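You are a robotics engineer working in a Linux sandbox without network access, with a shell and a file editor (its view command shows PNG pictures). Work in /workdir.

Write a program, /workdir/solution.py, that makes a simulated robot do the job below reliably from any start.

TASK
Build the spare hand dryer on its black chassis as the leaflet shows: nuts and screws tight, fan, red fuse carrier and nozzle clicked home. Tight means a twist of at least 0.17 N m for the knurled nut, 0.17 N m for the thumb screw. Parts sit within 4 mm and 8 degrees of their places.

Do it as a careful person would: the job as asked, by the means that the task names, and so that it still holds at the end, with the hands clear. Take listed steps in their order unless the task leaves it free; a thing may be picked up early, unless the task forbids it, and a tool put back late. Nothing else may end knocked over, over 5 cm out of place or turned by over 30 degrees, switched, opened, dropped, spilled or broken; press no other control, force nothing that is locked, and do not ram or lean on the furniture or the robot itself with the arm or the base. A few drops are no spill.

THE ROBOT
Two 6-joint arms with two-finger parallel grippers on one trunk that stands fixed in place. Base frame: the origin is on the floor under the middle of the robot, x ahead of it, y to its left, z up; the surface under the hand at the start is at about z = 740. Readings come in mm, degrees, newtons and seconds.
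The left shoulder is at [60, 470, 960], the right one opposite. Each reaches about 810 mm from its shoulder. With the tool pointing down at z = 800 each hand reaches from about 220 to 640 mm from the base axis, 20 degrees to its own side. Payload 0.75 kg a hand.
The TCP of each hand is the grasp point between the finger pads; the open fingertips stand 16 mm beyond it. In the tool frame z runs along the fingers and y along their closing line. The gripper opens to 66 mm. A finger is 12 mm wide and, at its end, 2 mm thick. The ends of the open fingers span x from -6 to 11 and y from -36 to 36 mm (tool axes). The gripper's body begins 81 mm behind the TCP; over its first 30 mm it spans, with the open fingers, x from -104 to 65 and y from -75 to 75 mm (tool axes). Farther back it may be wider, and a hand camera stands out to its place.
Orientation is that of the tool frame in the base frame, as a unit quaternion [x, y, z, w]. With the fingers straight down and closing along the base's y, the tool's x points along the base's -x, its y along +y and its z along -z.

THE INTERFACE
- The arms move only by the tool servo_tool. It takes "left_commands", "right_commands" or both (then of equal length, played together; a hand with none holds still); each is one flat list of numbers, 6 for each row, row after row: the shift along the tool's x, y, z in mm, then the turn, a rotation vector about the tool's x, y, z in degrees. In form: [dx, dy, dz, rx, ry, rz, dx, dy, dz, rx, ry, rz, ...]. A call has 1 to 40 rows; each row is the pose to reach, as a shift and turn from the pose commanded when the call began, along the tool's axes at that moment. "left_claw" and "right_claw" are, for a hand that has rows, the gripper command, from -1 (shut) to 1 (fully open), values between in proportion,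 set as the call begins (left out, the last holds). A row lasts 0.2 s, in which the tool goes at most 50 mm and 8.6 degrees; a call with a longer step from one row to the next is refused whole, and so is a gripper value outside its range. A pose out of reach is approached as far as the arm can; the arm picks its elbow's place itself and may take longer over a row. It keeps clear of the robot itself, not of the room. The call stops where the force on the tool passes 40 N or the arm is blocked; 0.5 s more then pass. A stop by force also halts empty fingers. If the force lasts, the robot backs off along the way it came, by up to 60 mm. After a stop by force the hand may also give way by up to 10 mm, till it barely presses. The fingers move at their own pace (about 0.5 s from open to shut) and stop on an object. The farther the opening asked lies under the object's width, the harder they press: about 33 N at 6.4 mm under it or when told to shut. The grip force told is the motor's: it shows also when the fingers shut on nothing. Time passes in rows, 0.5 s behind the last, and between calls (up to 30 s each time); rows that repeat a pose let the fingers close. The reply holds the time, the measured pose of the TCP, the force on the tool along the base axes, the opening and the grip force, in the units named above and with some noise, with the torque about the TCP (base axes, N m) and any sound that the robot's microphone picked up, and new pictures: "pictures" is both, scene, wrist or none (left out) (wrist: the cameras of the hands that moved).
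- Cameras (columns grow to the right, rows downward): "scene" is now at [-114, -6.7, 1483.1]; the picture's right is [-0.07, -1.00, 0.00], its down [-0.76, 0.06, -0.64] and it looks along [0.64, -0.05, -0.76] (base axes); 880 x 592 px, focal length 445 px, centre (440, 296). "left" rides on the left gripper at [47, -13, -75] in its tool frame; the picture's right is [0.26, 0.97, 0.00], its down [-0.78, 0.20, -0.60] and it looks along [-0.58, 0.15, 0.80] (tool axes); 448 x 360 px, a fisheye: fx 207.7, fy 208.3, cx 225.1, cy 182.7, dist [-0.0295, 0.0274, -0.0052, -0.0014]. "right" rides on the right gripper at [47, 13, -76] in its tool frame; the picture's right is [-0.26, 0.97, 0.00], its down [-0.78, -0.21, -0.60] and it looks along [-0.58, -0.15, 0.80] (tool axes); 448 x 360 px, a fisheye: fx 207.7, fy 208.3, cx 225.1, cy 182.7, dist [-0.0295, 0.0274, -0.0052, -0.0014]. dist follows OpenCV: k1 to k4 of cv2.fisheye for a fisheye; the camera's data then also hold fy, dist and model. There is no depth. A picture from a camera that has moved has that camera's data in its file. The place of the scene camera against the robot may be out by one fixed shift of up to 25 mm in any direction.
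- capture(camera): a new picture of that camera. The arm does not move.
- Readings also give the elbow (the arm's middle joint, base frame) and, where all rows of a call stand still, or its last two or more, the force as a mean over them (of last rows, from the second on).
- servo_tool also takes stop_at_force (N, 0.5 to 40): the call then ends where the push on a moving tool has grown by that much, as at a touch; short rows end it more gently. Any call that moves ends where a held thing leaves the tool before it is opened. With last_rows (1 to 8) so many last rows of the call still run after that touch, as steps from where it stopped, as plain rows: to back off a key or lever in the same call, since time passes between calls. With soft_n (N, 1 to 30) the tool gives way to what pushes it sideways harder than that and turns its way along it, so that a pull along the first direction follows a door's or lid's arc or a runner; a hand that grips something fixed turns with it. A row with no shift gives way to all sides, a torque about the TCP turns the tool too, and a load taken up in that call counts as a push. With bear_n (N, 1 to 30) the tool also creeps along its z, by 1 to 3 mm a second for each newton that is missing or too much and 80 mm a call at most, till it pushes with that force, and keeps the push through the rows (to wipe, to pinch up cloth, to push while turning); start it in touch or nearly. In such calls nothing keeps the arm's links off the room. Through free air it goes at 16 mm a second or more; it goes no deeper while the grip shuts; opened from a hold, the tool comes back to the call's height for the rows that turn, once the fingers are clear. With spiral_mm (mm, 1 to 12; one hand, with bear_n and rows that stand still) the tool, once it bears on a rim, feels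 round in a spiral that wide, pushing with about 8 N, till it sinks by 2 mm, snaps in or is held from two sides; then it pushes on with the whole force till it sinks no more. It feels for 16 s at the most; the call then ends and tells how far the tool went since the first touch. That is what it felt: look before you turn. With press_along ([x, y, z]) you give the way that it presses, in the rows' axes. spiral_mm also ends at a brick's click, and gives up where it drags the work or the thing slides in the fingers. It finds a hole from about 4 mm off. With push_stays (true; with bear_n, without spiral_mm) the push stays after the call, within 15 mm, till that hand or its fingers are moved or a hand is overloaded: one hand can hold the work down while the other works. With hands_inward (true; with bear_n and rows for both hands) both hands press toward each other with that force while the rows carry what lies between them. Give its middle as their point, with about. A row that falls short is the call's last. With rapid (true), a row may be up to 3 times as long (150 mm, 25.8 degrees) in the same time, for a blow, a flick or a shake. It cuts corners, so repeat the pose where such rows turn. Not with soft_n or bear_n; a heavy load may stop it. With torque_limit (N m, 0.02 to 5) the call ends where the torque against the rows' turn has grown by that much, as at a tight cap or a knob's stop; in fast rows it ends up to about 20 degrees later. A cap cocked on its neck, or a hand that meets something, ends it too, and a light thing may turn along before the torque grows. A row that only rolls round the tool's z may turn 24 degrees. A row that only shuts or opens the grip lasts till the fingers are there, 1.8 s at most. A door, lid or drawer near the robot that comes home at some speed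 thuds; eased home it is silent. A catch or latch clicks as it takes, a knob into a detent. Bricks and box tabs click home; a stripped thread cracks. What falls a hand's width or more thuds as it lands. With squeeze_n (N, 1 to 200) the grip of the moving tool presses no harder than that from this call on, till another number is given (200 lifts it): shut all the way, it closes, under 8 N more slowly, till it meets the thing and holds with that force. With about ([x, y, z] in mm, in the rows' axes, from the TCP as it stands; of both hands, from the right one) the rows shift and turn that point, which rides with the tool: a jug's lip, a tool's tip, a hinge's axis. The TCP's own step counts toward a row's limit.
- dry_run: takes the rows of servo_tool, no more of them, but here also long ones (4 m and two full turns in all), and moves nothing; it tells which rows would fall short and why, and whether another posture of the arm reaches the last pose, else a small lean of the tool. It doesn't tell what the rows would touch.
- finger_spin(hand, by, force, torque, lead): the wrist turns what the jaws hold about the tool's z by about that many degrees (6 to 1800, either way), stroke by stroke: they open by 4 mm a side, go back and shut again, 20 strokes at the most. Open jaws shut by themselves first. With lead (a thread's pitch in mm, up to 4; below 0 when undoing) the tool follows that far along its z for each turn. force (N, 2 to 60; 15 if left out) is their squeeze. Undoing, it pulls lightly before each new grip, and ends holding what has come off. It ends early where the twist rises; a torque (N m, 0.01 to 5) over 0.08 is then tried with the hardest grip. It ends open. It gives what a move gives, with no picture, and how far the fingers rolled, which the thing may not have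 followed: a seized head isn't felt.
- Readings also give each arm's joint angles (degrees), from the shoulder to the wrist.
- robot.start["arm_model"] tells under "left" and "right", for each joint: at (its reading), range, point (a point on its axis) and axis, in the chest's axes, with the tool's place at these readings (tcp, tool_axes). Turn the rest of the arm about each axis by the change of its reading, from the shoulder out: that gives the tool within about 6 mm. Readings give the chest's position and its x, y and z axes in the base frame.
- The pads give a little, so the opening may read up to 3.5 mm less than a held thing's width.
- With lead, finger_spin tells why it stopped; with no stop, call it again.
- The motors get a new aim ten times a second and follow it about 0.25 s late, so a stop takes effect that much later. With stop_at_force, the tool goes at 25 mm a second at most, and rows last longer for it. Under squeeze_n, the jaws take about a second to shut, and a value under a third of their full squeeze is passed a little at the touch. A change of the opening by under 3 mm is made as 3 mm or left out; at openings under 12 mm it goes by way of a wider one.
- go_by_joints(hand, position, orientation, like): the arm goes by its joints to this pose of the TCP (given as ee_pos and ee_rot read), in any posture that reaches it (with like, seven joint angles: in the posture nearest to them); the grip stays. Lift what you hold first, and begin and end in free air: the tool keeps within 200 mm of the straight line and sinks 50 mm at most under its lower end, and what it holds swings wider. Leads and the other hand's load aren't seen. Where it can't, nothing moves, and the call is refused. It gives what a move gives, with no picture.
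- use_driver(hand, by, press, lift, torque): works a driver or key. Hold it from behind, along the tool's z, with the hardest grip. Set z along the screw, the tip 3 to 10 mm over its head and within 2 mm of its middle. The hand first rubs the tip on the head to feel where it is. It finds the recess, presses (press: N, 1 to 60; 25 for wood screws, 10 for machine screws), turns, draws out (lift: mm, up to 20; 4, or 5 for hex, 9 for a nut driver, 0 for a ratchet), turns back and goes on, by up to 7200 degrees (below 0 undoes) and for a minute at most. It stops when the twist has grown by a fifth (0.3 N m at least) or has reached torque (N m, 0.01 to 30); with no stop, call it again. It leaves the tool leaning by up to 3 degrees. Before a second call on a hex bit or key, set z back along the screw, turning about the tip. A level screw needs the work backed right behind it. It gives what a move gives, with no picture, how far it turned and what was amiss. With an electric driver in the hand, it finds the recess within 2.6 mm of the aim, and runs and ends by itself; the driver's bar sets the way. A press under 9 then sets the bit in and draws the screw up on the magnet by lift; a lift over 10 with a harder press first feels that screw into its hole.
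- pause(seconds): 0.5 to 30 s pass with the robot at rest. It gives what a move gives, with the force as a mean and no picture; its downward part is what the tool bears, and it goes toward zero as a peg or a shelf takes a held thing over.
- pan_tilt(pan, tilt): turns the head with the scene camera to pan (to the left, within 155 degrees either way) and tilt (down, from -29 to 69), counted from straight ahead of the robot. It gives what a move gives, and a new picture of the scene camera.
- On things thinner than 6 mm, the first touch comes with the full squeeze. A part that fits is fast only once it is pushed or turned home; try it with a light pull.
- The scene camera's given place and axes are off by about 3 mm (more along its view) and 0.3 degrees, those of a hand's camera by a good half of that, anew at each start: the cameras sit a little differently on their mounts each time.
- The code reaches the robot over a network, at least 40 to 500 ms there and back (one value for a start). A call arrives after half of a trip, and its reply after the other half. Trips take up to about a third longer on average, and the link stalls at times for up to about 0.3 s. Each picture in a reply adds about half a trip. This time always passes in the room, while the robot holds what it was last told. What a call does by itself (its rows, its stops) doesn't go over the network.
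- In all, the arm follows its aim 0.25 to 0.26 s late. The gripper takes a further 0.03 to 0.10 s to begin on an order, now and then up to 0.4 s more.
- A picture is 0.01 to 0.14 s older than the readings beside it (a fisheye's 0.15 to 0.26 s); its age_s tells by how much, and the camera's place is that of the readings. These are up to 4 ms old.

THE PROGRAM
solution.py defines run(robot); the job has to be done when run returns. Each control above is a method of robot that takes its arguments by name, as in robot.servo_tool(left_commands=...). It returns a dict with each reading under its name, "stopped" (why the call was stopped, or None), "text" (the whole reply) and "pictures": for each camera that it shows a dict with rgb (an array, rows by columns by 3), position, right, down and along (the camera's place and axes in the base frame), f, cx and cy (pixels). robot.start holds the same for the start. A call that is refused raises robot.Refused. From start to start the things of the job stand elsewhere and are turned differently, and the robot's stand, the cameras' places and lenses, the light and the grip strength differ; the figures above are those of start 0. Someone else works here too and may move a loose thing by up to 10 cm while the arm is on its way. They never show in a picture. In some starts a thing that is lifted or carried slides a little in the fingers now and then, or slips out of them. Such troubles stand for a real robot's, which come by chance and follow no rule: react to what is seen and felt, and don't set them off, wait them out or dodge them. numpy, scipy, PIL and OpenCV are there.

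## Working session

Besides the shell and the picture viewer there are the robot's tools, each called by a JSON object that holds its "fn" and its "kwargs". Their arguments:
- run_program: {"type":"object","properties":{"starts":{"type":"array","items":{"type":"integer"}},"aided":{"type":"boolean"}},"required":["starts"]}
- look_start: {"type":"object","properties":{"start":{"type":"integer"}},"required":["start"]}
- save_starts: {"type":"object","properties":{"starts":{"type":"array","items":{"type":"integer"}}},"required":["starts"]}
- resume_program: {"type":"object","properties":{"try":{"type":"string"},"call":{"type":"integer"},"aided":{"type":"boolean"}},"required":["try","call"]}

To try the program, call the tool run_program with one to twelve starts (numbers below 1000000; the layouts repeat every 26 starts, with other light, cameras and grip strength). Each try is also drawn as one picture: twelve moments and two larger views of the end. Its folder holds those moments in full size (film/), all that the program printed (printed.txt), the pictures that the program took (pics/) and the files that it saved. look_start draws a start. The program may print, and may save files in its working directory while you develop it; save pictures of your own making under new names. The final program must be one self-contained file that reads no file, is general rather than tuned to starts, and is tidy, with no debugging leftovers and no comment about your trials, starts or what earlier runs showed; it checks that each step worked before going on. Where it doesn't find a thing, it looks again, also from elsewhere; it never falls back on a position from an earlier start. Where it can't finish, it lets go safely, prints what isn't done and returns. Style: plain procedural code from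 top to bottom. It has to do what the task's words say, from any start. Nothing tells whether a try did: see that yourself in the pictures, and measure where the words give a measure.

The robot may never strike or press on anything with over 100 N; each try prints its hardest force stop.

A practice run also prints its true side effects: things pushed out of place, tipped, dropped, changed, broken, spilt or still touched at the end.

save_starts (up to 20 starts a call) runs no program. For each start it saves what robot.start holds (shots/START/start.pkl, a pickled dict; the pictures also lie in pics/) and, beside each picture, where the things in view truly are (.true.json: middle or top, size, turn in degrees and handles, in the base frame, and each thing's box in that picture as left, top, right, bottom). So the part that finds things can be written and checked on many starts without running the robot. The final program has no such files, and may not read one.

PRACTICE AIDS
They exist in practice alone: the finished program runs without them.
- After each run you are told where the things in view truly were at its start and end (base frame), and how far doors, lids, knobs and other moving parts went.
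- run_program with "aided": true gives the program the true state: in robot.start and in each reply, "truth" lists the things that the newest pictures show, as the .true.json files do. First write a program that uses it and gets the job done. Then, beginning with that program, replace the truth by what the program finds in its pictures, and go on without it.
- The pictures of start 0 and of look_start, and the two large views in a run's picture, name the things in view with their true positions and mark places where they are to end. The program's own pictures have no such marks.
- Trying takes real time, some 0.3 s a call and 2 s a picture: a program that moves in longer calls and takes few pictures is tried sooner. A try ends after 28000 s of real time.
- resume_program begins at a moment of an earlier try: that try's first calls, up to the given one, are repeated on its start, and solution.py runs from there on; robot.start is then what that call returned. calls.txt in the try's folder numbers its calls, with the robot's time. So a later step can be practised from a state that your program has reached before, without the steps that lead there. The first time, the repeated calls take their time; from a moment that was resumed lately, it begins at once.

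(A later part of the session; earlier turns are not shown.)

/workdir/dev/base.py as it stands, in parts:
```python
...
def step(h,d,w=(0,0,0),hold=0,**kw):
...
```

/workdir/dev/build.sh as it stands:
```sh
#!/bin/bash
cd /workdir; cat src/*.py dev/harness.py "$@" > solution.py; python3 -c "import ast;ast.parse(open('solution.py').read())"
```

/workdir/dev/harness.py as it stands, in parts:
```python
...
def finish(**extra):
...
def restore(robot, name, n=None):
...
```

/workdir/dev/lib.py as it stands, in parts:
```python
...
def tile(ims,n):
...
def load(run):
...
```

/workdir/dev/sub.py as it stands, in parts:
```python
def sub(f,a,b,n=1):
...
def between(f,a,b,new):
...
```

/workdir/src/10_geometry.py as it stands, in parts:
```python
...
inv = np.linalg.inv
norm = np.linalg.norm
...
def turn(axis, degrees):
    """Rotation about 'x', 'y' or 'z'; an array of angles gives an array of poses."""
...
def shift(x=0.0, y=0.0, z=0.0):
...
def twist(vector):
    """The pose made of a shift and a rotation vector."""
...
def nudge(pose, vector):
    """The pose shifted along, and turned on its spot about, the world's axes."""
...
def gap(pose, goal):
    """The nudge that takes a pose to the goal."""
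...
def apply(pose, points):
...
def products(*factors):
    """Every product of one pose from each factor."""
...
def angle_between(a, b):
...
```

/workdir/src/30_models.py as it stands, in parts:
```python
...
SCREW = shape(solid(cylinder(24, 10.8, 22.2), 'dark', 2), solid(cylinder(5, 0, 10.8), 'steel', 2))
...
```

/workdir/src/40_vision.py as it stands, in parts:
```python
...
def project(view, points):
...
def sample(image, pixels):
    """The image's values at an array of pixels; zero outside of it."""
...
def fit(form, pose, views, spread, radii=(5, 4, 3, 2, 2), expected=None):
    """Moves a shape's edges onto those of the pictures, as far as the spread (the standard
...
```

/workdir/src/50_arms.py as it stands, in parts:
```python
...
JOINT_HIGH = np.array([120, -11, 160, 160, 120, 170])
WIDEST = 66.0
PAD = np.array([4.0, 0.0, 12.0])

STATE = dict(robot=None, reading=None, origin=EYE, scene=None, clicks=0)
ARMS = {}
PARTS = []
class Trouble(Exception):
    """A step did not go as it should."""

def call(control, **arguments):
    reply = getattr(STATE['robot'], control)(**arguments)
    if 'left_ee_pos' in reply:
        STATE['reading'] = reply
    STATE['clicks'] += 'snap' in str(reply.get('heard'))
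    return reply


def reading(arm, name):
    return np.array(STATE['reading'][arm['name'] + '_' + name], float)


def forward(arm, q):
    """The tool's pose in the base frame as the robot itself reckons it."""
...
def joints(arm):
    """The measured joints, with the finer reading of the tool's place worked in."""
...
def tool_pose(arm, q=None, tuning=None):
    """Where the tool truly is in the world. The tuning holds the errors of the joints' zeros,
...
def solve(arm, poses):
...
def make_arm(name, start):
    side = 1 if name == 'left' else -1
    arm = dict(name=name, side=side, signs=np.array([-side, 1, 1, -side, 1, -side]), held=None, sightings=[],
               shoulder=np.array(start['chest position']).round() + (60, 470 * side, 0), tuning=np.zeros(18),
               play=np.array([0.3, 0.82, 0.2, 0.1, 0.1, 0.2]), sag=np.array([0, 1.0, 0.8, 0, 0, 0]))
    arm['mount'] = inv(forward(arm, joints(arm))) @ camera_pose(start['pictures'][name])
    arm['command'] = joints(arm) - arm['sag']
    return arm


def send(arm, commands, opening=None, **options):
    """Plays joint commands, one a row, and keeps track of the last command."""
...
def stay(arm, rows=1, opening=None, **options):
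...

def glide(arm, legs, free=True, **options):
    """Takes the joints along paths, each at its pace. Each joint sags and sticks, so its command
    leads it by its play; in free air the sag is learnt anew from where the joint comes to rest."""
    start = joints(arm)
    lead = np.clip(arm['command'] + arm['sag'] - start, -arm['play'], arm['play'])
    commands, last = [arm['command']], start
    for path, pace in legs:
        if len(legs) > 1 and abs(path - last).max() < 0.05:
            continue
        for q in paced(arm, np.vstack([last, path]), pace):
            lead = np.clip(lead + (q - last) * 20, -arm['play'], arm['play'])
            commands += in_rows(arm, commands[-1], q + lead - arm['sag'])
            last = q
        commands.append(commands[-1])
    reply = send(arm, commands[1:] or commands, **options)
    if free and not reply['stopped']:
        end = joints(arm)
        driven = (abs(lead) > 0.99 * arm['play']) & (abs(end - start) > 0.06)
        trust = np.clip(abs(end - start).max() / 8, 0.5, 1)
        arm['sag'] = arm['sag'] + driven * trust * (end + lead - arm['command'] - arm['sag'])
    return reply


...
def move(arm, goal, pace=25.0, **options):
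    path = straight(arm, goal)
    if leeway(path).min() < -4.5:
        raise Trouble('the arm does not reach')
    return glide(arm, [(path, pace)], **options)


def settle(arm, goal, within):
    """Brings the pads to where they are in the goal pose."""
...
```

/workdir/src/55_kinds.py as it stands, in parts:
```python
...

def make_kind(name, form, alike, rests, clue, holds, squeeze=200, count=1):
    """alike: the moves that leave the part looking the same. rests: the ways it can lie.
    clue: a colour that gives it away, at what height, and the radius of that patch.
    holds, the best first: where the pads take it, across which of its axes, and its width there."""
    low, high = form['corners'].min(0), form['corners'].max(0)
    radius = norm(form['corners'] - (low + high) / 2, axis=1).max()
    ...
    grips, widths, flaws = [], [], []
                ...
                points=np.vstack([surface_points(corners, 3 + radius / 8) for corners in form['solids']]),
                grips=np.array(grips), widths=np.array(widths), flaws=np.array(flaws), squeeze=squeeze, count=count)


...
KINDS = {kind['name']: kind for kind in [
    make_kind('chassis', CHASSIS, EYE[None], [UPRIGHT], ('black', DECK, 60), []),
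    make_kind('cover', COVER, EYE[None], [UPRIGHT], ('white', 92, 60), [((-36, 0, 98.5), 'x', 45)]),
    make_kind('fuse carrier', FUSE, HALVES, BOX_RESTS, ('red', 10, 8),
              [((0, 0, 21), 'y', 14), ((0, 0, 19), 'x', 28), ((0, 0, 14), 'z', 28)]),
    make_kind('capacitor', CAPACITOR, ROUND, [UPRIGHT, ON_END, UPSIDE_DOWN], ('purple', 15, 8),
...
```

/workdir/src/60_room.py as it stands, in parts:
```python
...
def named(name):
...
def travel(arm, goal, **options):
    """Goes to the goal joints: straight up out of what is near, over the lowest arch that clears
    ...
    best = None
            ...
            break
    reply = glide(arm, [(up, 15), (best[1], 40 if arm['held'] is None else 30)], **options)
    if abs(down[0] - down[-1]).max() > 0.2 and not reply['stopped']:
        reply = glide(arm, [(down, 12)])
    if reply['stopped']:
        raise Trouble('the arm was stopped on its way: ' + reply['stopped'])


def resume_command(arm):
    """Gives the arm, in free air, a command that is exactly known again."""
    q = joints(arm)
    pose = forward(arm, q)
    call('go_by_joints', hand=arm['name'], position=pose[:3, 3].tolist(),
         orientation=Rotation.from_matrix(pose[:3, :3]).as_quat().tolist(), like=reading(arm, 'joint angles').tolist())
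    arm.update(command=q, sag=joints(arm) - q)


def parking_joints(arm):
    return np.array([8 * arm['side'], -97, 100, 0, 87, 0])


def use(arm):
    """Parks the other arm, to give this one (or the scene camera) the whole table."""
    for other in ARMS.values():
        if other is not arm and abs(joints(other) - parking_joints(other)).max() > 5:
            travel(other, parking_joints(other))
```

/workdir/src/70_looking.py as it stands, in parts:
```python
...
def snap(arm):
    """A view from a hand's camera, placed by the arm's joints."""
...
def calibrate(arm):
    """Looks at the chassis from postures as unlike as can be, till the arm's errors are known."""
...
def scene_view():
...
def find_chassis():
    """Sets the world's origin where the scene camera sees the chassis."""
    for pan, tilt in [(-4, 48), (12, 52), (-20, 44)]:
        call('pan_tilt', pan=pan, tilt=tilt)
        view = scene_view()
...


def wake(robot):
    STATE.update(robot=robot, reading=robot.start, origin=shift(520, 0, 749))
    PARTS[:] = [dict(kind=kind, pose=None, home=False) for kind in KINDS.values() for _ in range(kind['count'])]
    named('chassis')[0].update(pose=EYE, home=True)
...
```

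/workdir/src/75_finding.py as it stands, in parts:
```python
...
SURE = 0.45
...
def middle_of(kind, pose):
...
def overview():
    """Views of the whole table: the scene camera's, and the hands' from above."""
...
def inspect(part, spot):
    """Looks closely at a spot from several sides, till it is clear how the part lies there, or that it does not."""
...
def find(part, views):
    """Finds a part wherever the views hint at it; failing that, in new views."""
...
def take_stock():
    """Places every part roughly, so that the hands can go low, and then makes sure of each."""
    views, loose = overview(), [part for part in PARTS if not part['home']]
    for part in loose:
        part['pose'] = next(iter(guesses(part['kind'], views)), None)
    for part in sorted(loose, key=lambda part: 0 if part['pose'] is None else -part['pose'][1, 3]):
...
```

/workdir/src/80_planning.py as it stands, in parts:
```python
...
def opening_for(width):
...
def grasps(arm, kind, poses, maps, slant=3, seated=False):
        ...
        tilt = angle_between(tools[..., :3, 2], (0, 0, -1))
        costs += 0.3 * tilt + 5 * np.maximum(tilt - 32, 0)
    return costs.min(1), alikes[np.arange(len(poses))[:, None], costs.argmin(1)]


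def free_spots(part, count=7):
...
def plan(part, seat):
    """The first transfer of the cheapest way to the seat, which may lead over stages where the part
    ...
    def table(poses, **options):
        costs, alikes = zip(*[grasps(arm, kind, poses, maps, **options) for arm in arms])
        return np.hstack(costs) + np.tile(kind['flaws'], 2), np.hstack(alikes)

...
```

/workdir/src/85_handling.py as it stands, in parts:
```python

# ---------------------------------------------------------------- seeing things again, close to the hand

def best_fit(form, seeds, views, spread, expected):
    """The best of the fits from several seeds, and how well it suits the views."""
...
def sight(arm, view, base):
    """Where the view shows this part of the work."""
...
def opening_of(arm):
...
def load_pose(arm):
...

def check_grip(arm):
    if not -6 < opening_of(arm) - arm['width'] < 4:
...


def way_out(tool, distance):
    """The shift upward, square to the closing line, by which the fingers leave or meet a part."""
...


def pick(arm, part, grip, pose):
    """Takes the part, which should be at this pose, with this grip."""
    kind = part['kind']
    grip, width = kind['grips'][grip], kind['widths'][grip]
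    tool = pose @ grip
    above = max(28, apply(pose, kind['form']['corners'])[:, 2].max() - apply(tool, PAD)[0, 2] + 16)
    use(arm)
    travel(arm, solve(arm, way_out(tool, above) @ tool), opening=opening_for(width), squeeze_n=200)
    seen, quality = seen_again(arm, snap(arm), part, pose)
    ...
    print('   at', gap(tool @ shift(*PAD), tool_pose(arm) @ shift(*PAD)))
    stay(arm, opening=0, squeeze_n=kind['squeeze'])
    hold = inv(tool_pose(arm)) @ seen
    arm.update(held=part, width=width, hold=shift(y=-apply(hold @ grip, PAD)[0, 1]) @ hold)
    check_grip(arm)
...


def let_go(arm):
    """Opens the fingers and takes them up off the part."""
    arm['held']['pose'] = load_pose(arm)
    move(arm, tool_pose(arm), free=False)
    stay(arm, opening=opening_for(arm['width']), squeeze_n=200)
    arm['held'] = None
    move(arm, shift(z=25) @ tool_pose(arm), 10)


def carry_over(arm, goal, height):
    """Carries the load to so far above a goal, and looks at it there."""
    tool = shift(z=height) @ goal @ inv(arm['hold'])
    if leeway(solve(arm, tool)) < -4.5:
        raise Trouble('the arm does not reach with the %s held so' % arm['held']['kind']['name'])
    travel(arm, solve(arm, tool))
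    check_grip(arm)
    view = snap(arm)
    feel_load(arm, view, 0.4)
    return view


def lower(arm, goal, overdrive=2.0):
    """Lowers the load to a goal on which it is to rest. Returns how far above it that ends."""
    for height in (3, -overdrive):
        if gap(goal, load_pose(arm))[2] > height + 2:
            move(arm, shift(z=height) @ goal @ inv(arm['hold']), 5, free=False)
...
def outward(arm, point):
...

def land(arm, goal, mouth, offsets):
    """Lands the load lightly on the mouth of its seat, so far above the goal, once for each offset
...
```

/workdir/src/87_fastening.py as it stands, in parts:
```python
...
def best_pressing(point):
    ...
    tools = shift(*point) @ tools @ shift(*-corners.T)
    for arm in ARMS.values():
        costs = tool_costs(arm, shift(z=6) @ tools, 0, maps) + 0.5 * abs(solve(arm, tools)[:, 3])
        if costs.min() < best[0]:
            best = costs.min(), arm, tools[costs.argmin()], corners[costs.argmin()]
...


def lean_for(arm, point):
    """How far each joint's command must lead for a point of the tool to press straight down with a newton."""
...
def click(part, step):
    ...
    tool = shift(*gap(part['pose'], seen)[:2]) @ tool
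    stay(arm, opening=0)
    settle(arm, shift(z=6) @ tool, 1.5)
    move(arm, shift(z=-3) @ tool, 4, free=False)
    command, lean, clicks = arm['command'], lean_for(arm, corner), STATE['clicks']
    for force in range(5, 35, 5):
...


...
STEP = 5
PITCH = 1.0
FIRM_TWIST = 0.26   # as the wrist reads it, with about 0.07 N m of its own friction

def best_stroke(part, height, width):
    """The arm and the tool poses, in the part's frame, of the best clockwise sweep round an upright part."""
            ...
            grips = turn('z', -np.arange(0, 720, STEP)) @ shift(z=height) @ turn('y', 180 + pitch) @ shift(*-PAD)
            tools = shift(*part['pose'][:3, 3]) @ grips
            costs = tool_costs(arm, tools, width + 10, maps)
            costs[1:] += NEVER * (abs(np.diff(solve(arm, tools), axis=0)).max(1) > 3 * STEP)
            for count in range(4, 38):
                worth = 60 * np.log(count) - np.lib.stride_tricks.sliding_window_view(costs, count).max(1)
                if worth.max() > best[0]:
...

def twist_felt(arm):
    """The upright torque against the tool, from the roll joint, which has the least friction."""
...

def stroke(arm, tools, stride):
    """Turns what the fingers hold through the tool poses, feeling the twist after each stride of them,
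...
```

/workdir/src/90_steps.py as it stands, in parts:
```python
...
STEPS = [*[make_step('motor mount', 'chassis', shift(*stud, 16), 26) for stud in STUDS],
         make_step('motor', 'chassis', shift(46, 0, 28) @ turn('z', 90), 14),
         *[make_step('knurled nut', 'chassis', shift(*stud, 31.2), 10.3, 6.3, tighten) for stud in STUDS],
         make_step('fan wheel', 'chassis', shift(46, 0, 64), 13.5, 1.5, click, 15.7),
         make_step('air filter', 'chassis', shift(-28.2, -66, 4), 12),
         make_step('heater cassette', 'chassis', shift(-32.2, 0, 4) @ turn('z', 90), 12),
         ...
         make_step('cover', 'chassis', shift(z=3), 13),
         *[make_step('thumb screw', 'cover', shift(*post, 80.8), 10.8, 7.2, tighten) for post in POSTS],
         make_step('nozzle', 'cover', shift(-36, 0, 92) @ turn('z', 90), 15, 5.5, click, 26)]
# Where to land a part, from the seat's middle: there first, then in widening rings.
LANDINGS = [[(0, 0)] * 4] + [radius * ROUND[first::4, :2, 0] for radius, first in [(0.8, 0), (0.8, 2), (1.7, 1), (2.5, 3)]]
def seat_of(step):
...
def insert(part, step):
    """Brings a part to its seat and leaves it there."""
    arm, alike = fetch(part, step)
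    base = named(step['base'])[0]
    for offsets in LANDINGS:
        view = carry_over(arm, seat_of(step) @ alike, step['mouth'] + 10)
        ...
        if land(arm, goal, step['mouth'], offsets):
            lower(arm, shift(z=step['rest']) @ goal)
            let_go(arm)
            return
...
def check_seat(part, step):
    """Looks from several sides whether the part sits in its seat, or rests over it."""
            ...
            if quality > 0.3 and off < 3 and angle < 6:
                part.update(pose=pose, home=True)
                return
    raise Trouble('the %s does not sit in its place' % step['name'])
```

```bash
cd /workdir; cut -c1-120 runs/035_start0/printed.txt | head -32
```

```text
   turning right 37 0.0
   true [433.0, -141.0, 851.0] [840.0, 863.0] 145.0 0
   sight cover [-0.05 -0.84 -1.01 -0.32 -0.19 -0.47] 0.75 471
   proud 7.6 [ 0.38 -0.98  7.48] 0.91
   stroke 37 0.15 0.3 22.4
   true [433.0, -141.0, 851.0] [839.0, 862.0] -34.0 0
   sight cover [-0.05 -0.22 -0.88 -0.28 -0.22 -0.21] 0.79 413
   proud 7.0 [ 0.55 -1.22  7.22] 0.8
   stroke 37 0.09 0.7 22.4
   true [433.0, -141.0, 850.0] [839.0, 862.0] 145.0 0
   sight cover [-0.2   0.22 -0.66 -0.22 -0.2  -0.13] 0.76 407
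   proud 6.6 [ 0.88 -1.33  6.79] 0.76
   stroke 37 0.11 0.6 22.4
   true [433.0, -141.0, 850.0] [838.0, 861.0] -34.0 0
   sight cover [-0.11  0.09 -0.77 -0.23 -0.21  0.02] 0.76 400
   proud 6.2 [ 0.8  -1.31  6.19] 0.78
   stroke 37 0.16 1.4 22.4
   true [432.0, -141.0, 849.0] [838.0, 861.0] 146.0 0
   sight cover [ 0.33 -0.2  -0.72 -0.21 -0.21 -0.06] 0.78 401
   proud 5.7 [ 0.79 -1.3   5.72] 0.8
   stroke 37 0.14 0.5 22.4
   true [432.0, -141.0, 849.0] [837.0, 860.0] -34.0 0
   sight cover [-0.11  0.01 -0.85 -0.25 -0.21 -0.01] 0.79 402
   proud 5.2 [ 0.87 -1.3   5.2 ] 0.76
   stroke 37 0.13 0.8 22.4
   true [432.0, -141.0, 848.0] [837.0, 860.0] 146.0 0
   sight cover [-0.03 -0.32 -0.77 -0.2  -0.21 -0.12] 0.76 400
   proud 4.7 [ 0.89 -1.33  4.62] 0.8
   stroke 37 0.14 0.6 22.4
   true [432.0, -141.0, 848.0] [836.0, 859.0] -34.0 0
   sight cover [ 0.2   0.19 -0.68 -0.21 -0.19  0.21] 0.78 405
   proud 4.2 [ 0.62 -1.16  4.14] 0.79
```

```bash
cd /workdir; ls shots | wc -l; cat > dev/p2.py <<'EOF'
exec(open('/workdir/dev/lib.py').read())
S=pickle.load(open('/workdir/runs/034_start0/snaps.pkl','rb'))[582]
PARTS[:] = [dict(p, kind=KINDS[p['kind']]) for p in S['parts']]; ARMS.update(S['arms']); STATE.update(S['state'])
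for a in ARMS.values(): a['tuning']=a['tuning']*0
pos={}
for s in range(26):
    for f in glob.glob(f'/workdir/shots/{s}/pics/*scene.true.json'):
        T=json.load(open(f)); T=T['things'] if isinstance(T,dict) else T
        for t in T:
            if t['name']=='grey work board': pos.setdefault((t['centre'][0]+35,t['centre'][1]),[]).append(s)
allp=list(PARTS)
for c in sorted(pos):
    STATE['origin']=shift(*c,749); o=[]
    for k in (3,4,12,13):
        st=STEPS[k]; PARTS[:]=[p for p in allp if p['home'] and p['kind']['name'] in (('chassis','motor','motor mount') if k<5 else ('chassis','cover'))]
        part=dict(kind=KINDS[st['name']],pose=seat_of(st))
        try:
            arm,g=best_stroke(part,7.5 if k<5 else 16.5,23); o.append('%s %d° tilt %d'%(arm['name'][0],5*len(g)-5,angle_between(g[0][:3,2],(0,0,-1)).round()))
        except Trouble: o.append('none')
    print(c,pos[c],o)
EOF
python3 dev/p2.py
```

```text
29
(470.0, -120.0) [1, 6, 9, 16, 22] ['l 40° tilt 40', 'r 120° tilt 15', 'r 90° tilt 35', 'r 180° tilt 0']
(470.0, -20.0) [18] ['l 65° tilt 35', 'r 90° tilt 30', 'l 100° tilt 40', 'r 180° tilt 0']
(470.0, 30.0) [3, 10, 25] ['l 55° tilt 30', 'r 70° tilt 30', 'l 115° tilt 30', 'r 180° tilt 0']
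(520.0, -170.0) [8, 14, 20] ['r 35° tilt 35', 'r 100° tilt 5', 'r 90° tilt 40', 'r 180° tilt 0']
(520.0, -70.0) [0, 13, 15, 17, 21, 23] ['l 45° tilt 40', 'r 75° tilt 30', 'r 40° tilt 45', 'r 180° tilt 0']
(520.0, -20.0) [7, 11] ['l 45° tilt 35', 'r 100° tilt 35', 'l 55° tilt 40', 'r 180° tilt 0']
(520.0, 30.0) [2, 4, 5, 12, 24] ['l 65° tilt 35', 'r 75° tilt 35', 'l 90° tilt 40', 'r 165° tilt 15']
(570.0, 30.0) [19] ['l 45° tilt 35', 'r 30° tilt 40', 'l 55° tilt 45', 'r 130° tilt 30']
```

```bash
cd /workdir; python3 dev/j.py 034 500 right 568 578 | cut -c1-200; cat > dev/x9.py <<'EOF'
def run(robot):
    try:
        restore(robot,'034_start0',574); arm=ARMS['right']
        c=load_pose(arm)[:3,3]; print(c)
        def spin(a,z):
            t=shift(*c)@turn('z',-np.linspace(0,a,5)[1:])@shift(*-c)@shift(z=z)@STATE['t']; STATE['t']=shift(z=-z)@t[-1]
            glide(arm,[(solve(arm,t),20)],free=False)
        STATE['t']=tool_pose(arm); tot=0
        for a in (0,15,15,30,60):
            if a: spin(a,-3)
            tot+=a; z0=load_pose(arm)[:3,3]; f0=reading(arm,'wrist_force')[2]
            move(arm,shift(z=4)@STATE['t'],4,free=False); z1=load_pose(arm)[:3,3]; f1=reading(arm,'wrist_force')[2]
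            move(arm,shift(z=-3)@STATE['t'],4,free=False)
            print(tot,z0-c,f0,'pull',z1-c,f1,'back',load_pose(arm)[:3,3]-c)
    except Exception: traceback.print_exc(file=sys.stdout)
    finish()
EOF
dev/build.sh dev/x9.py
```

```text
568 servo 2 pad [-82.9  -69.88 119.27] dq [-0.    0.    0.05  0.   -0.04  0.  ] F [-1.8 -0.2  1.9] T [ 0.09 -0.13 -0.12] 22.4 {'pictures': 'wrist'} 
569 servo 4 pad [-83.46 -72.47 118.94] dq [-0.1  -0.52  0.97 -0.2  -0.64  0.  ] F [10.8  9.9 -2.1] T [-0.01  0.16 -0.13] 22.4 {} 
570 servo 10 pad [-84.9  -74.19 107.49] dq [-0.03  0.96  0.65 -0.01 -0.82  0.  ] F [ 0.8 -0.6 10.9] T [-0.14  0.37  0.05] 22.4 {} 
571 servo 11 pad [-83.9  -72.39 108.37] dq [ 0.09 -0.19  0.15 -0.01 -0.67  0.  ] F [ 4.2  1.8 13.1] T [-0.25  0.35 -0.02] 22.4 {} 
572 servo 11 pad [-85.13 -71.12 108.39] dq [ 0.16  0.05 -0.09  0.12  0.13 -0.2 ] F [-0.8 -1.5  9.7] T [-0.16  0.3  -0.06] 22.4 {} 
573 servo 11 pad [-84.53 -73.5  107.2 ] dq [-0.21 -0.11  0.43 -0.1  -0.29  0.1 ] F [ 1.5  0.9 10.4] T [-0.13  0.28  0.15] 22.4 {} 
574 servo 4 pad [-84.66 -73.39 107.31] dq [-0.02  0.04 -0.09  0.09  0.13  0.  ] F [-7.8 -8.8  5. ] T [ 0.23 -0.07  0.13] 22.4 {} 
575 servo 4 pad [-84.75 -73.43 107.32] dq [ 0.04  0.04 -0.07 -0.09  0.11  0.  ] F [-9.5 -8.3  1.4] T [ 0.32 -0.21  0.14] 22.4 {} 
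576 servo 1 pad [-84.12 -72.99 106.9 ] dq [-0.01  0.06 -0.02 -0.   -0.2   0.2 ] F [-5.4 -4.8  1.3] T [ 0.08 -0.11  0.09] 38.4 {'squeeze_n': 200, 'right_claw': 0.1515151515151516} 
577 servo 6 pad [-86.03 -74.76 130.05] dq [ 0.1  -1.76 -1.65 -0.3   3.92  0.3 ] F [ 1.   0.4 -5.5] T [ 0.17 -0.07  0.07] 38.4 {} 
578 servo 2 pad [-85.62 -74.44 130.83] dq [-0.   -0.03 -0.11  0.    0.03  0.  ] F [ 1.4  0.6 -6. ] T [ 0.15 -0.06  0.07] 38.4 {'pictures': 'wrist'} 
```

{"fn": "resume_program", "kwargs": {"try": "034_start0", "call": 574}}

```text
start 0: the program ran to its end; ended at 1482 s after 15 calls; force stops 0; side effects: dryer screw is still touched; picture: runs/036_start0/film.png
truly, at the start (base frame, mm): motor middle [508.0, 186.0, 774.0], turned -6.0 degrees; dryer cover middle [547.0, -397.0, 802.0], turned -13.0 degrees; heater cassette middle [395.0, 118.0, 777.0], turned -90.0 degrees; sensor board middle [463.0, 356.0, 746.0], turned 15.0 degrees; air filter middle [317.0, 250.0, 777.0], turned -29.0 degrees; capacitor middle [500.0, 246.0, 775.0], turned -152.0 degrees; motor mount middle [328.0, -167.0, 755.0], turned -133.0 degrees; motor mount middle [337.0, 8.0, 755.0], turned 116.0 degrees; fan wheel middle [575.0, 94.0, 758.0], turned 167.0 degrees; fuse carrier middle [646.0, 109.0, 756.0], turned 141.0 degrees; nozzle middle [360.0, -375.0, 762.0], turned -90.0 degrees; knurled nut middle [627.0, 201.0, 756.0], turned -52.0 degrees; thumb screw middle [348.0, -59.0, 760.0], turned -27.0 degrees; knurled nut middle [497.0, 47.0, 756.0], turned -100.0 degrees; thumb screw middle [360.0, -283.0, 764.0], turned 90.0 degrees; grey work board middle [485.0, -70.0, 751.0], turned -90.0 degrees
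truly, at the end (base frame, mm): dryer cover middle [518.0, -72.0, 806.0], turned -90.0 degrees; heater cassette middle [486.0, -71.0, 781.0], turned -90.0 degrees; capacitor middle [504.0, -11.0, 779.0], turned 51.0 degrees; nozzle middle [482.0, -72.0, 857.0], turned 90.0 degrees; knurled nut middle [627.0, 201.0, 756.0], turned -52.0 degrees; thumb screw middle [348.0, -59.0, 760.0], turned -27.0 degrees; knurled nut middle [497.0, 47.0, 756.0], turned -100.0 degrees; thumb screw middle [433.0, -142.0, 852.0], turned 32.0 degrees; grey work board middle [485.0, -70.0, 751.0], turned -90.0 degrees; dryer chassis middle [518.0, -72.0, 795.0], turned -90.0 degrees; hand dryer leaflet middle [815.0, -84.0, 873.0], turned -86.0 degrees
[-86.29 -71.87  89.28]
0 [0. 0. 0.] 4.4 pull [0.29 0.39 5.47] -3.0 back [0.13 0.03 0.18]
15 [-0.25  0.41  0.36] -0.6 pull [-0.29 -0.19  0.66] -12.7 back [ 0.05 -0.64  0.06]
30 [-0.21 -0.78  0.15] -1.0 pull [-0.54 -0.85  0.36] -10.6 back [-0.32 -0.64 -0.15]
60 [-0.93 -0.7  -0.01] 1.3 pull [-1.24 -0.93  0.29] -12.7 back [-0.93 -0.92 -0.31]
120 [-0.83  1.42  2.68] 7.4 pull [-1.61 -1.29  2.17] -0.4 back [-0.26 -0.85  0.42]
```

```bash
cd /workdir; ls runs/035_start0/pics | head -5; cat runs/035_start0/calls.txt | tail -3; python3 - <<'EOF'
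exec(open('/workdir/dev/sub.py').read())
A='src/50_arms.py'
sub(A,"scene=None, clicks=0)","scene=None, clicked=False)")
between(A,"def call(","def reading(",'''def call(control, **arguments):
    try:
        reply = getattr(STATE['robot'], control)(**arguments)
    except STATE['robot'].Refused as refusal:
        raise Trouble('the robot refused: %s' % refusal)
    if 'left_ee_pos' in reply:
        STATE['reading'] = reply
    if any(sound in str(reply.get('heard')) for sound in ('snap', 'click')):
        STATE['clicked'] = True
    return reply


''')
sub(A,"""            arm['command'] = joints(arm) - arm['sag']
            break
""","""            arm.update(command=joints(arm) - arm['sag'], exact=False)
            raise Trouble('the %s arm was %s' % (arm['name'], reply['stopped']))
""")
sub(A,"held=None, sightings=[],","held=None, sightings=[], exact=False,")
sub(A,"def glide(arm, legs, free=True, **options):","def glide(arm, legs, free=True, wait=0, **options):")
sub(A,'''    """Takes the joints along paths, each at its pace. Each joint sags and sticks, so its command
    leads it by its play; in free air the sag is learnt anew from where the joint comes to rest."""''','''    """Takes the joints along paths, each at its pace, after waiting so many rows. Each joint sags and sticks,
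    so its command leads it by its play; in free air the sag is learnt anew from where the joint comes to rest."""''')
sub(A,"commands, last = [arm['command']], start","commands, last = [arm['command']] * (1 + wait), start")
sub(A,"    reply = send(arm, commands[1:] or commands, **options)\n    if free and not reply['stopped']:","    send(arm, commands[1:] or commands, **options)\n    if free:")
sub(A,"(end + lead - arm['command'] - arm['sag'])\n    return reply\n","(end + lead - arm['command'] - arm['sag'])\n")
sub(A,"    return glide(arm, [(path, pace)], **options)","    glide(arm, [(path, pace)], **options)")
R='src/60_room.py'
between(R,"    reply = glide(arm, [(up, 15)",None,'''    glide(arm, [(up, 15), (best[1], 40 if arm['held'] is None else 30)], **options)
    if abs(down[0] - down[-1]).max() > 0.2:
        glide(arm, [(down, 12)])


def parking_joints(arm):
    return np.array([8 * arm['side'], -97, 100, 0, 87, 0])


def park(arm):
    """Takes the arm aside. There it is given a known command, if a stop has left that in doubt."""
    if abs(joints(arm) - parking_joints(arm)).max() > 5:
        travel(arm, parking_joints(arm))
    if not arm['exact']:
        pose = forward(arm, parking_joints(arm))
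        call('go_by_joints', hand=arm['name'], position=pose[:3, 3].tolist(),
             orientation=Rotation.from_matrix(pose[:3, :3]).as_quat().tolist())
        arm.update(command=parking_joints(arm), sag=SAG, exact=True)


def use(arm):
    """Parks the other arm, to give this one (or the scene camera) the whole table."""
    for other in ARMS.values():
        if other is not arm:
            park(other)
''')
sub(A,"sag=np.array([0, 1.0, 0.8, 0, 0, 0]))","sag=SAG)")
sub(A,"play=np.array([0.3, 0.82, 0.2, 0.1, 0.1, 0.2]), sag=SAG)","sag=SAG)")
sub(A,"arm['play']","PLAY",0)
sub(A,"WIDEST = 66.0","# About how far a joint rests beyond its command, and how far either way of that its friction can hold it.\nSAG = np.array([0, 1.0, 0.8, 0, 0, 0])\nPLAY = np.array([0.3, 0.82, 0.2, 0.1, 0.1, 0.2])\nWIDEST = 66.0")
between('src/70_looking.py',"    for arm in ARMS.values():\n        pose = forward(arm, parking_joints(arm))",None,"""    for arm in ARMS.values():
        glide(arm, [(parking_joints(arm)[None], 40)])
""")
sub('src/70_looking.py',"dict(kind=kind, pose=None, home=False) for kind in KINDS.values() for _ in range(kind['count'])]","dict(kind=kind, pose=None, home=False, flaws=kind['flaws'].copy())\n                for kind in KINDS.values() for _ in range(kind['count'])]")
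sub('src/70_looking.py',"""    for pan, tilt in [(-4, 48), (12, 52), (-20, 44)]:
""","""    for pan, tilt in [(-4, 48), (12, 52), (-20, 44)]:
""")
sub('src/80_planning.py',"np.tile(kind['flaws'], 2)","np.tile(part['flaws'], 2)")
sub('src/80_planning.py',"""        costs += 0.3 * tilt + 5 * np.maximum(tilt - 32, 0)
""","""        costs += 0.3 * tilt + 5 * np.maximum(tilt - 32, 0)
    if seated and kind['form'] is SCREW:
        costs = np.maximum(costs, np.roll(costs, 1, axis=1))
""")
sub('src/80_planning.py',"""look-alike of the pose that goes with it.\"\"\"""","""look-alike of the pose that goes with it. In its seat a screw needs room to be turned a little.\"\"\"""")
F='src/75_finding.py'
sub(F,"""    views, loose = overview(), [part for part in PARTS if not part['home']]
""","""    views, loose = overview(), [part for part in PARTS if not part['home']]
    STATE['scene'] = views[0]['tone']
""")
open('/workdir/'+F,'a').write('''

def watch(doubtful=None):
    """Finds anew the part in doubt, and every loose one whose place has changed in the scene camera's picture."""
    view, spots = scene_view(), []
    change = norm(cv2.GaussianBlur(view['tone'] - STATE['scene'], (0, 0), 1), axis=2) / view['white'].mean()
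    STATE['scene'] = view['tone']
    for part in PARTS:
        if part['pose'] is None:
            spots.append((part, None))
        elif not part['home']:
            pixels = project(view, apply(part['pose'], part['kind']['points']))
            if part is doubtful or (sample(change, pixels) > 0.15).mean() > 0.2:
                print('  watch', part['kind']['name'], round((sample(change, pixels) > 0.15).mean(), 2))
                spots.append((part, middle_of(part['kind'], part['pose'])))
                part['pose'] = None
    for part, spot in spots:
        if spot is not None:
            inspect(part, spot)
    for part, _ in spots:
        if part['pose'] is None:
            find(part, [view])
''')
H='src/85_handling.py'
between(H,"def check_grip(","def way_out",'''def has_hold(arm, width):
    return -6 < opening_of(arm) - width < 4


def check_grip(arm):
    if not has_hold(arm, arm['width']):
        raise Trouble('the %s is not in the fingers' % arm['held']['kind']['name'])


''')
sub(H,"    kind = part['kind']\n    grip, width = kind['grips'][grip], kind['widths'][grip]\n","    kind = part['kind']\n    part['flaws'][grip] += 10\n    grip, width = kind['grips'][grip], kind['widths'][grip]\n")
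sub(H,'with this grip."""','with this grip; another time, a different one is preferred."""')
sub(H,"arm.update(held=part, width=width, hold=","arm.update(held=part, width=width, taken=tool, hold=")
between(H,"def let_go(","def carry_over",'''def let_go(arm):
    """Opens the fingers and takes them up off the part."""
    part, pose = arm['held'], load_pose(arm)
    move(arm, tool_pose(arm), free=False)
    part['pose'], arm['held'] = pose, None
    stay(arm, opening=opening_for(arm['width']))
    move(arm, shift(z=25) @ tool_pose(arm), 10)


def free_hand(arm):
    """After trouble: puts what the hand holds back where it took it, or lets go of it if it has reached its seat."""
    part = arm['held']
    if part is not None and has_hold(arm, arm['width']):
        if arm['taken'] is not None:
            travel(arm, solve(arm, shift(z=12) @ arm['taken']))
            move(arm, shift(z=1) @ arm['taken'], 5, free=False)
        let_go(arm)
    elif part is not None:
        x, y, _ = middle_of(part['kind'], load_pose(arm))
        part['pose'], arm['held'] = shift(x, y), None
    elif opening_of(arm) > 5:
        stay(arm, opening=opening_of(arm) + 10)


''')
sub(H,", opening=opening_for(width), squeeze_n=200)",", opening=opening_for(width))")
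sub(H,"stay(arm, opening=0, squeeze_n=kind['squeeze'])","stay(arm, opening=0)")
K='src/55_kinds.py'
sub(K,"holds, squeeze=200, count=1)","holds, count=1)"); sub(K,"squeeze=squeeze, ","")
sub(K,"flaws=np.array(flaws),","flaws=np.array(flaws, float),")
between(H,"def land(",None,'''def take_thread(arm):
    """Gives a screw a little turn, and tries by a light pull whether its thread has caught."""
    tool, axis = tool_pose(arm), load_pose(arm)[:3, 3]
    tools = products(shift(*axis), turn('z', [-6, -12, -18]), shift(*-axis), tool)
    arm['taken'], taken = None, arm['taken']
    glide(arm, [(solve(arm, shift(z=-3) @ tools), 6)], free=False)
    low = load_pose(arm)[2, 3]
    move(arm, shift(z=4.5) @ tools[-1], 4, free=False)
    print('   thread', round(low - axis[2], 1), round(load_pose(arm)[2, 3] - low, 1), reading(arm, 'wrist_force')[2])
    if load_pose(arm)[2, 3] - low < 2 and reading(arm, 'wrist_force')[2] < -5:
        arm['held']['home'] = True
    else:
        arm['taken'] = taken
    return arm['held']['home']


def land(arm, goal, mouth, offsets):
    """Lands the load lightly on the mouth of its seat, so far above the goal, once for each offset
    from the middle, till it sinks in."""
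    out = outward(arm, goal[:3, 3])
    aim = np.r_[-1.2 * out, 0, 0, 0]
    for x, y in offsets:
        tool = nudge(goal, aim + (x, y, 0, 0, 0, 0)) @ inv(arm['hold'])
        below = max(mouth + 2 - gap(goal, load_pose(arm))[2], 0)
        up = solve(arm, np.array([shift(z=below) @ tool_pose(arm), shift(z=mouth + 5) @ tool]))
        down = solve(arm, shift(z=np.linspace(mouth + 5, mouth - 6, 4)) @ tool)
        glide(arm, [(up, 6), (down, 4)], free=False)
        check_grip(arm)
        miss = gap(goal, load_pose(arm))
        print('   land', miss - (0, 0, mouth, 0, 0, 0), reading(arm, 'wrist_force')[2])
        if miss[2] < mouth - 2 and (arm['held']['kind']['form'] is not SCREW or take_thread(arm)):
            return True
        aim += 0.4 * (np.r_[0.7 * out + (x, y, 0), 0, 0, 0] - miss) * (1, 1, 0, 0, 0, 1)
    return False
''')
T='src/87_fastening.py'
between(T,"    command, lean, clicks =","\n\n# ------",'''    command, lean = arm['command'], lean_for(arm, corner)
    for force in range(5, 35, 5):
        clicked = STATE['clicked']
        send(arm, command + np.linspace(force - 4, force, 4)[:, None] * lean)
        miss = gap(tool @ shift(*corner), tool_pose(arm) @ shift(*corner))
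        print('   press', force, miss[:3], reading(arm, 'wrist_force'))
        if clicked or norm(miss[:2]) > 6 or miss[2] < -step['rest'] - 5:
            break
    send(arm, np.linspace(arm['command'], command, 7)[1:])
    move(arm, shift(z=25) @ tool_pose(arm), 10)
    if not STATE['clicked']:
        raise Trouble('the %s has not clicked' % step['name'])
    part['pose'] = seat_of(step)
''')
between(T,"def stroke(",None,'''def stroke(arm, tools, careful):
    """Grips and turns through the tool poses, in legs, till the twist rises or the fingers wander.
    Returns how many of the poses were passed."""
    ends = range(4, len(tools) + 3, 5) if careful else range(19, len(tools) + 16, 18)
    for first, end in zip([1, *ends], [*ends[:-1], len(tools)]):
        glide(arm, [(solve(arm, shift(z=-1) @ tools[first:end]), 20)], free=False, wait=2 * (first == 1), opening=0)
        wander = norm(gap(tools[end - 1] @ shift(*PAD), tool_pose(arm) @ shift(*PAD))[:2])
        if twist_felt(arm) > FIRM_TWIST - 0.04 or wander > 3:
            break
    print('   stroke', end, round(twist_felt(arm), 2), round(wander, 1), opening_of(arm))
    return end


def on_thread(arm, part, step):
    """Looks from where the hand is at a nut or screw on its thread, and mends its pose."""
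    view, base = snap(arm), named(step['base'])[0]
    seen_base = sight(arm, view, base)
    expected = seen_base @ inv(base['pose']) @ part['pose']
    seen, _, matched, length = fit(part['kind']['form'], expected, [view], [0.7, 0.7, 2, 0.3, 0.3, 1])
    print('   proud', gap(seat_of(step), part['pose'])[:3], gap(expected, seen)[:3], round(matched / length, 2))
    if matched < 0.3 * length:
        raise Trouble('the %s does not show on its thread' % step['name'])
    part['pose'] = shift(*0.5 * gap(expected, seen)[:3]) @ part['pose']


def tighten(part, step):
    """Turns a nut or screw down, stroke by stroke, till two fresh grips in a row meet a firm twist."""
    height, width = apply(part['kind']['grips'][0], PAD)[0, 2], part['kind']['widths'][0]
    arm, grips = best_stroke(part, seat_of(step)[:3, 3], height, width)
    print('   turning', arm['name'], len(grips), angle_between(grips[0][:3, 2], (0, 0, -1)).round())
    part['pose'] = shift(*part['pose'][:3, 3])
    use(arm)
    travel(arm, solve(arm, shift(z=20) @ part['pose'] @ grips[0]), opening=width + 10)
    start, turns, look_at, firm = part['pose'][2, 3], 0, 0, 0
    while firm < 2:
        if turns >= look_at:
            on_thread(arm, part, step)
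            look_at = turns + 0.35
        proud = gap(seat_of(step), part['pose'])[2]
        if turns * PITCH > start - part['pose'][2, 3] + 3:
            part['home'] = proud < step['rest'] - 1
            raise Trouble('the %s does not go down its thread' % step['name'])
        tools = part['pose'] @ grips
        settle(arm, tools[0], 1.8)
        passed = stroke(arm, tools, firm or min(proud, start - seat_of(step)[2, 3] - turns * PITCH) < 1.2)
        if not has_hold(arm, width):
            raise Trouble('the fingers missed the %s' % step['name'])
        firm = (firm + 1 if passed <= 4 else 0.5) if twist_felt(arm) > FIRM_TWIST else 0
        glide(arm, [(solve(arm, tools[passed - 1::-1]), 20)], wait=6 if firm else 2, opening=width + 10)
        turns += STEP * (passed - 1) / 360
        part['pose'] = shift(z=-STEP * (passed - 1) / 360 * PITCH) @ part['pose']
    move(arm, shift(z=25) @ tool_pose(arm), 10)
    if proud > 2:
        raise Trouble('the %s is firm before it is down' % step['name'])
''')
sub(T,"def best_stroke(part, height, width):","def best_stroke(part, seat, height, width):")
sub(T,"tools = shift(*part['pose'][:3, 3]) @ grips","tools = shift(*seat) @ grips")
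sub(T,"worth = 60 * np.log(count)","worth = 80 * np.log(count)")
sub(T,"for count in range(4, 38):","for count in range(5, 38):")
S='src/90_steps.py'
sub(S,"80.8), 10.8, 7.2, tighten)","82.7), 9, 5.6, tighten)")
sub(S,"""            lower(arm, shift(z=step['rest']) @ goal)
""","""            arm['taken'] = None
            if not part['home']:
                lower(arm, shift(z=step['rest']) @ goal)
""")
sub(S,"""    base = named(step['base'])[0]
    for offsets""","""    base, STATE['clicked'] = named(step['base'])[0], False
    for offsets""")
sub(S,"""                part.update(pose=pose, home=True)
                return
""","""                part.update(pose=pose, home=True)
                return
    if quality > SURE:
        part['pose'] = pose
""")
open('/workdir/'+S,'a').write('''

def install(step):
    """Carries out a step, and after any trouble starts anew from how things then stand."""
    part, in_doubt = None, None
    for _ in range(ATTEMPTS):
        try:
            for arm in ARMS.values():
                free_hand(arm)
            watch(in_doubt)
            if part is None:
                part = min((part for part in named(step['name']) if not part['home']), key=lambda part: plan(part, seat_of(step))[0])
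            if not part['home']:
                insert(part, step)
            if not part['home']:
                check_seat(part, step)
            if step['fasten']:
                step['fasten'](part, step)
            return
        except Trouble as trouble:
            print('Trouble: %s.' % trouble)
            in_doubt = part
    raise Trouble('giving up on the %s' % step['name'])


def run(robot):
    steps = list(STEPS)
    try:
        wake(robot)
        find_chassis()
        for arm in ARMS.values():
            calibrate(arm)
        take_stock()
        while steps:
            install(steps[0])
            print('Done: %s.' % steps.pop(0)['name'])
    except Trouble as trouble:
        print('Trouble: %s. Not done: %s.' % (trouble, ', '.join(step['name'] for step in steps)))
    for arm in ARMS.values():
        try:
            free_hand(arm)
            park(arm)
        except Trouble as trouble:
            print('Trouble: %s.' % trouble)
''')
sub(S,"# Where to land a part","ATTEMPTS = 8\n# Where to land a part")
EOF
```

```text
648_right.json
648_right.png
650_right.json
650_right.png
656_right.json
653 1697.5 s servo_tool
654 1699.4 s servo_tool
655 1700.7 s servo_tool
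```

```bash
cd /workdir; ls; wc -l src/*.py dev/harness.py; free -m; nproc
```

```text
ck
dev
pics
runs
shots
solution.py
src
start0
   79 src/10_geometry.py
  106 src/20_shapes.py
   87 src/30_models.py
  218 src/40_vision.py
  185 src/50_arms.py
   67 src/55_kinds.py
  117 src/60_room.py
  175 src/70_looking.py
  209 src/75_finding.py
   97 src/80_planning.py
  204 src/85_handling.py
  141 src/87_fastening.py
  128 src/90_steps.py
   46 dev/harness.py
 1859 total
               total        used        free      shared  buff/cache   available
Mem:            3984         240        3836          13          62        3743
Swap:              0           0           0
2
```

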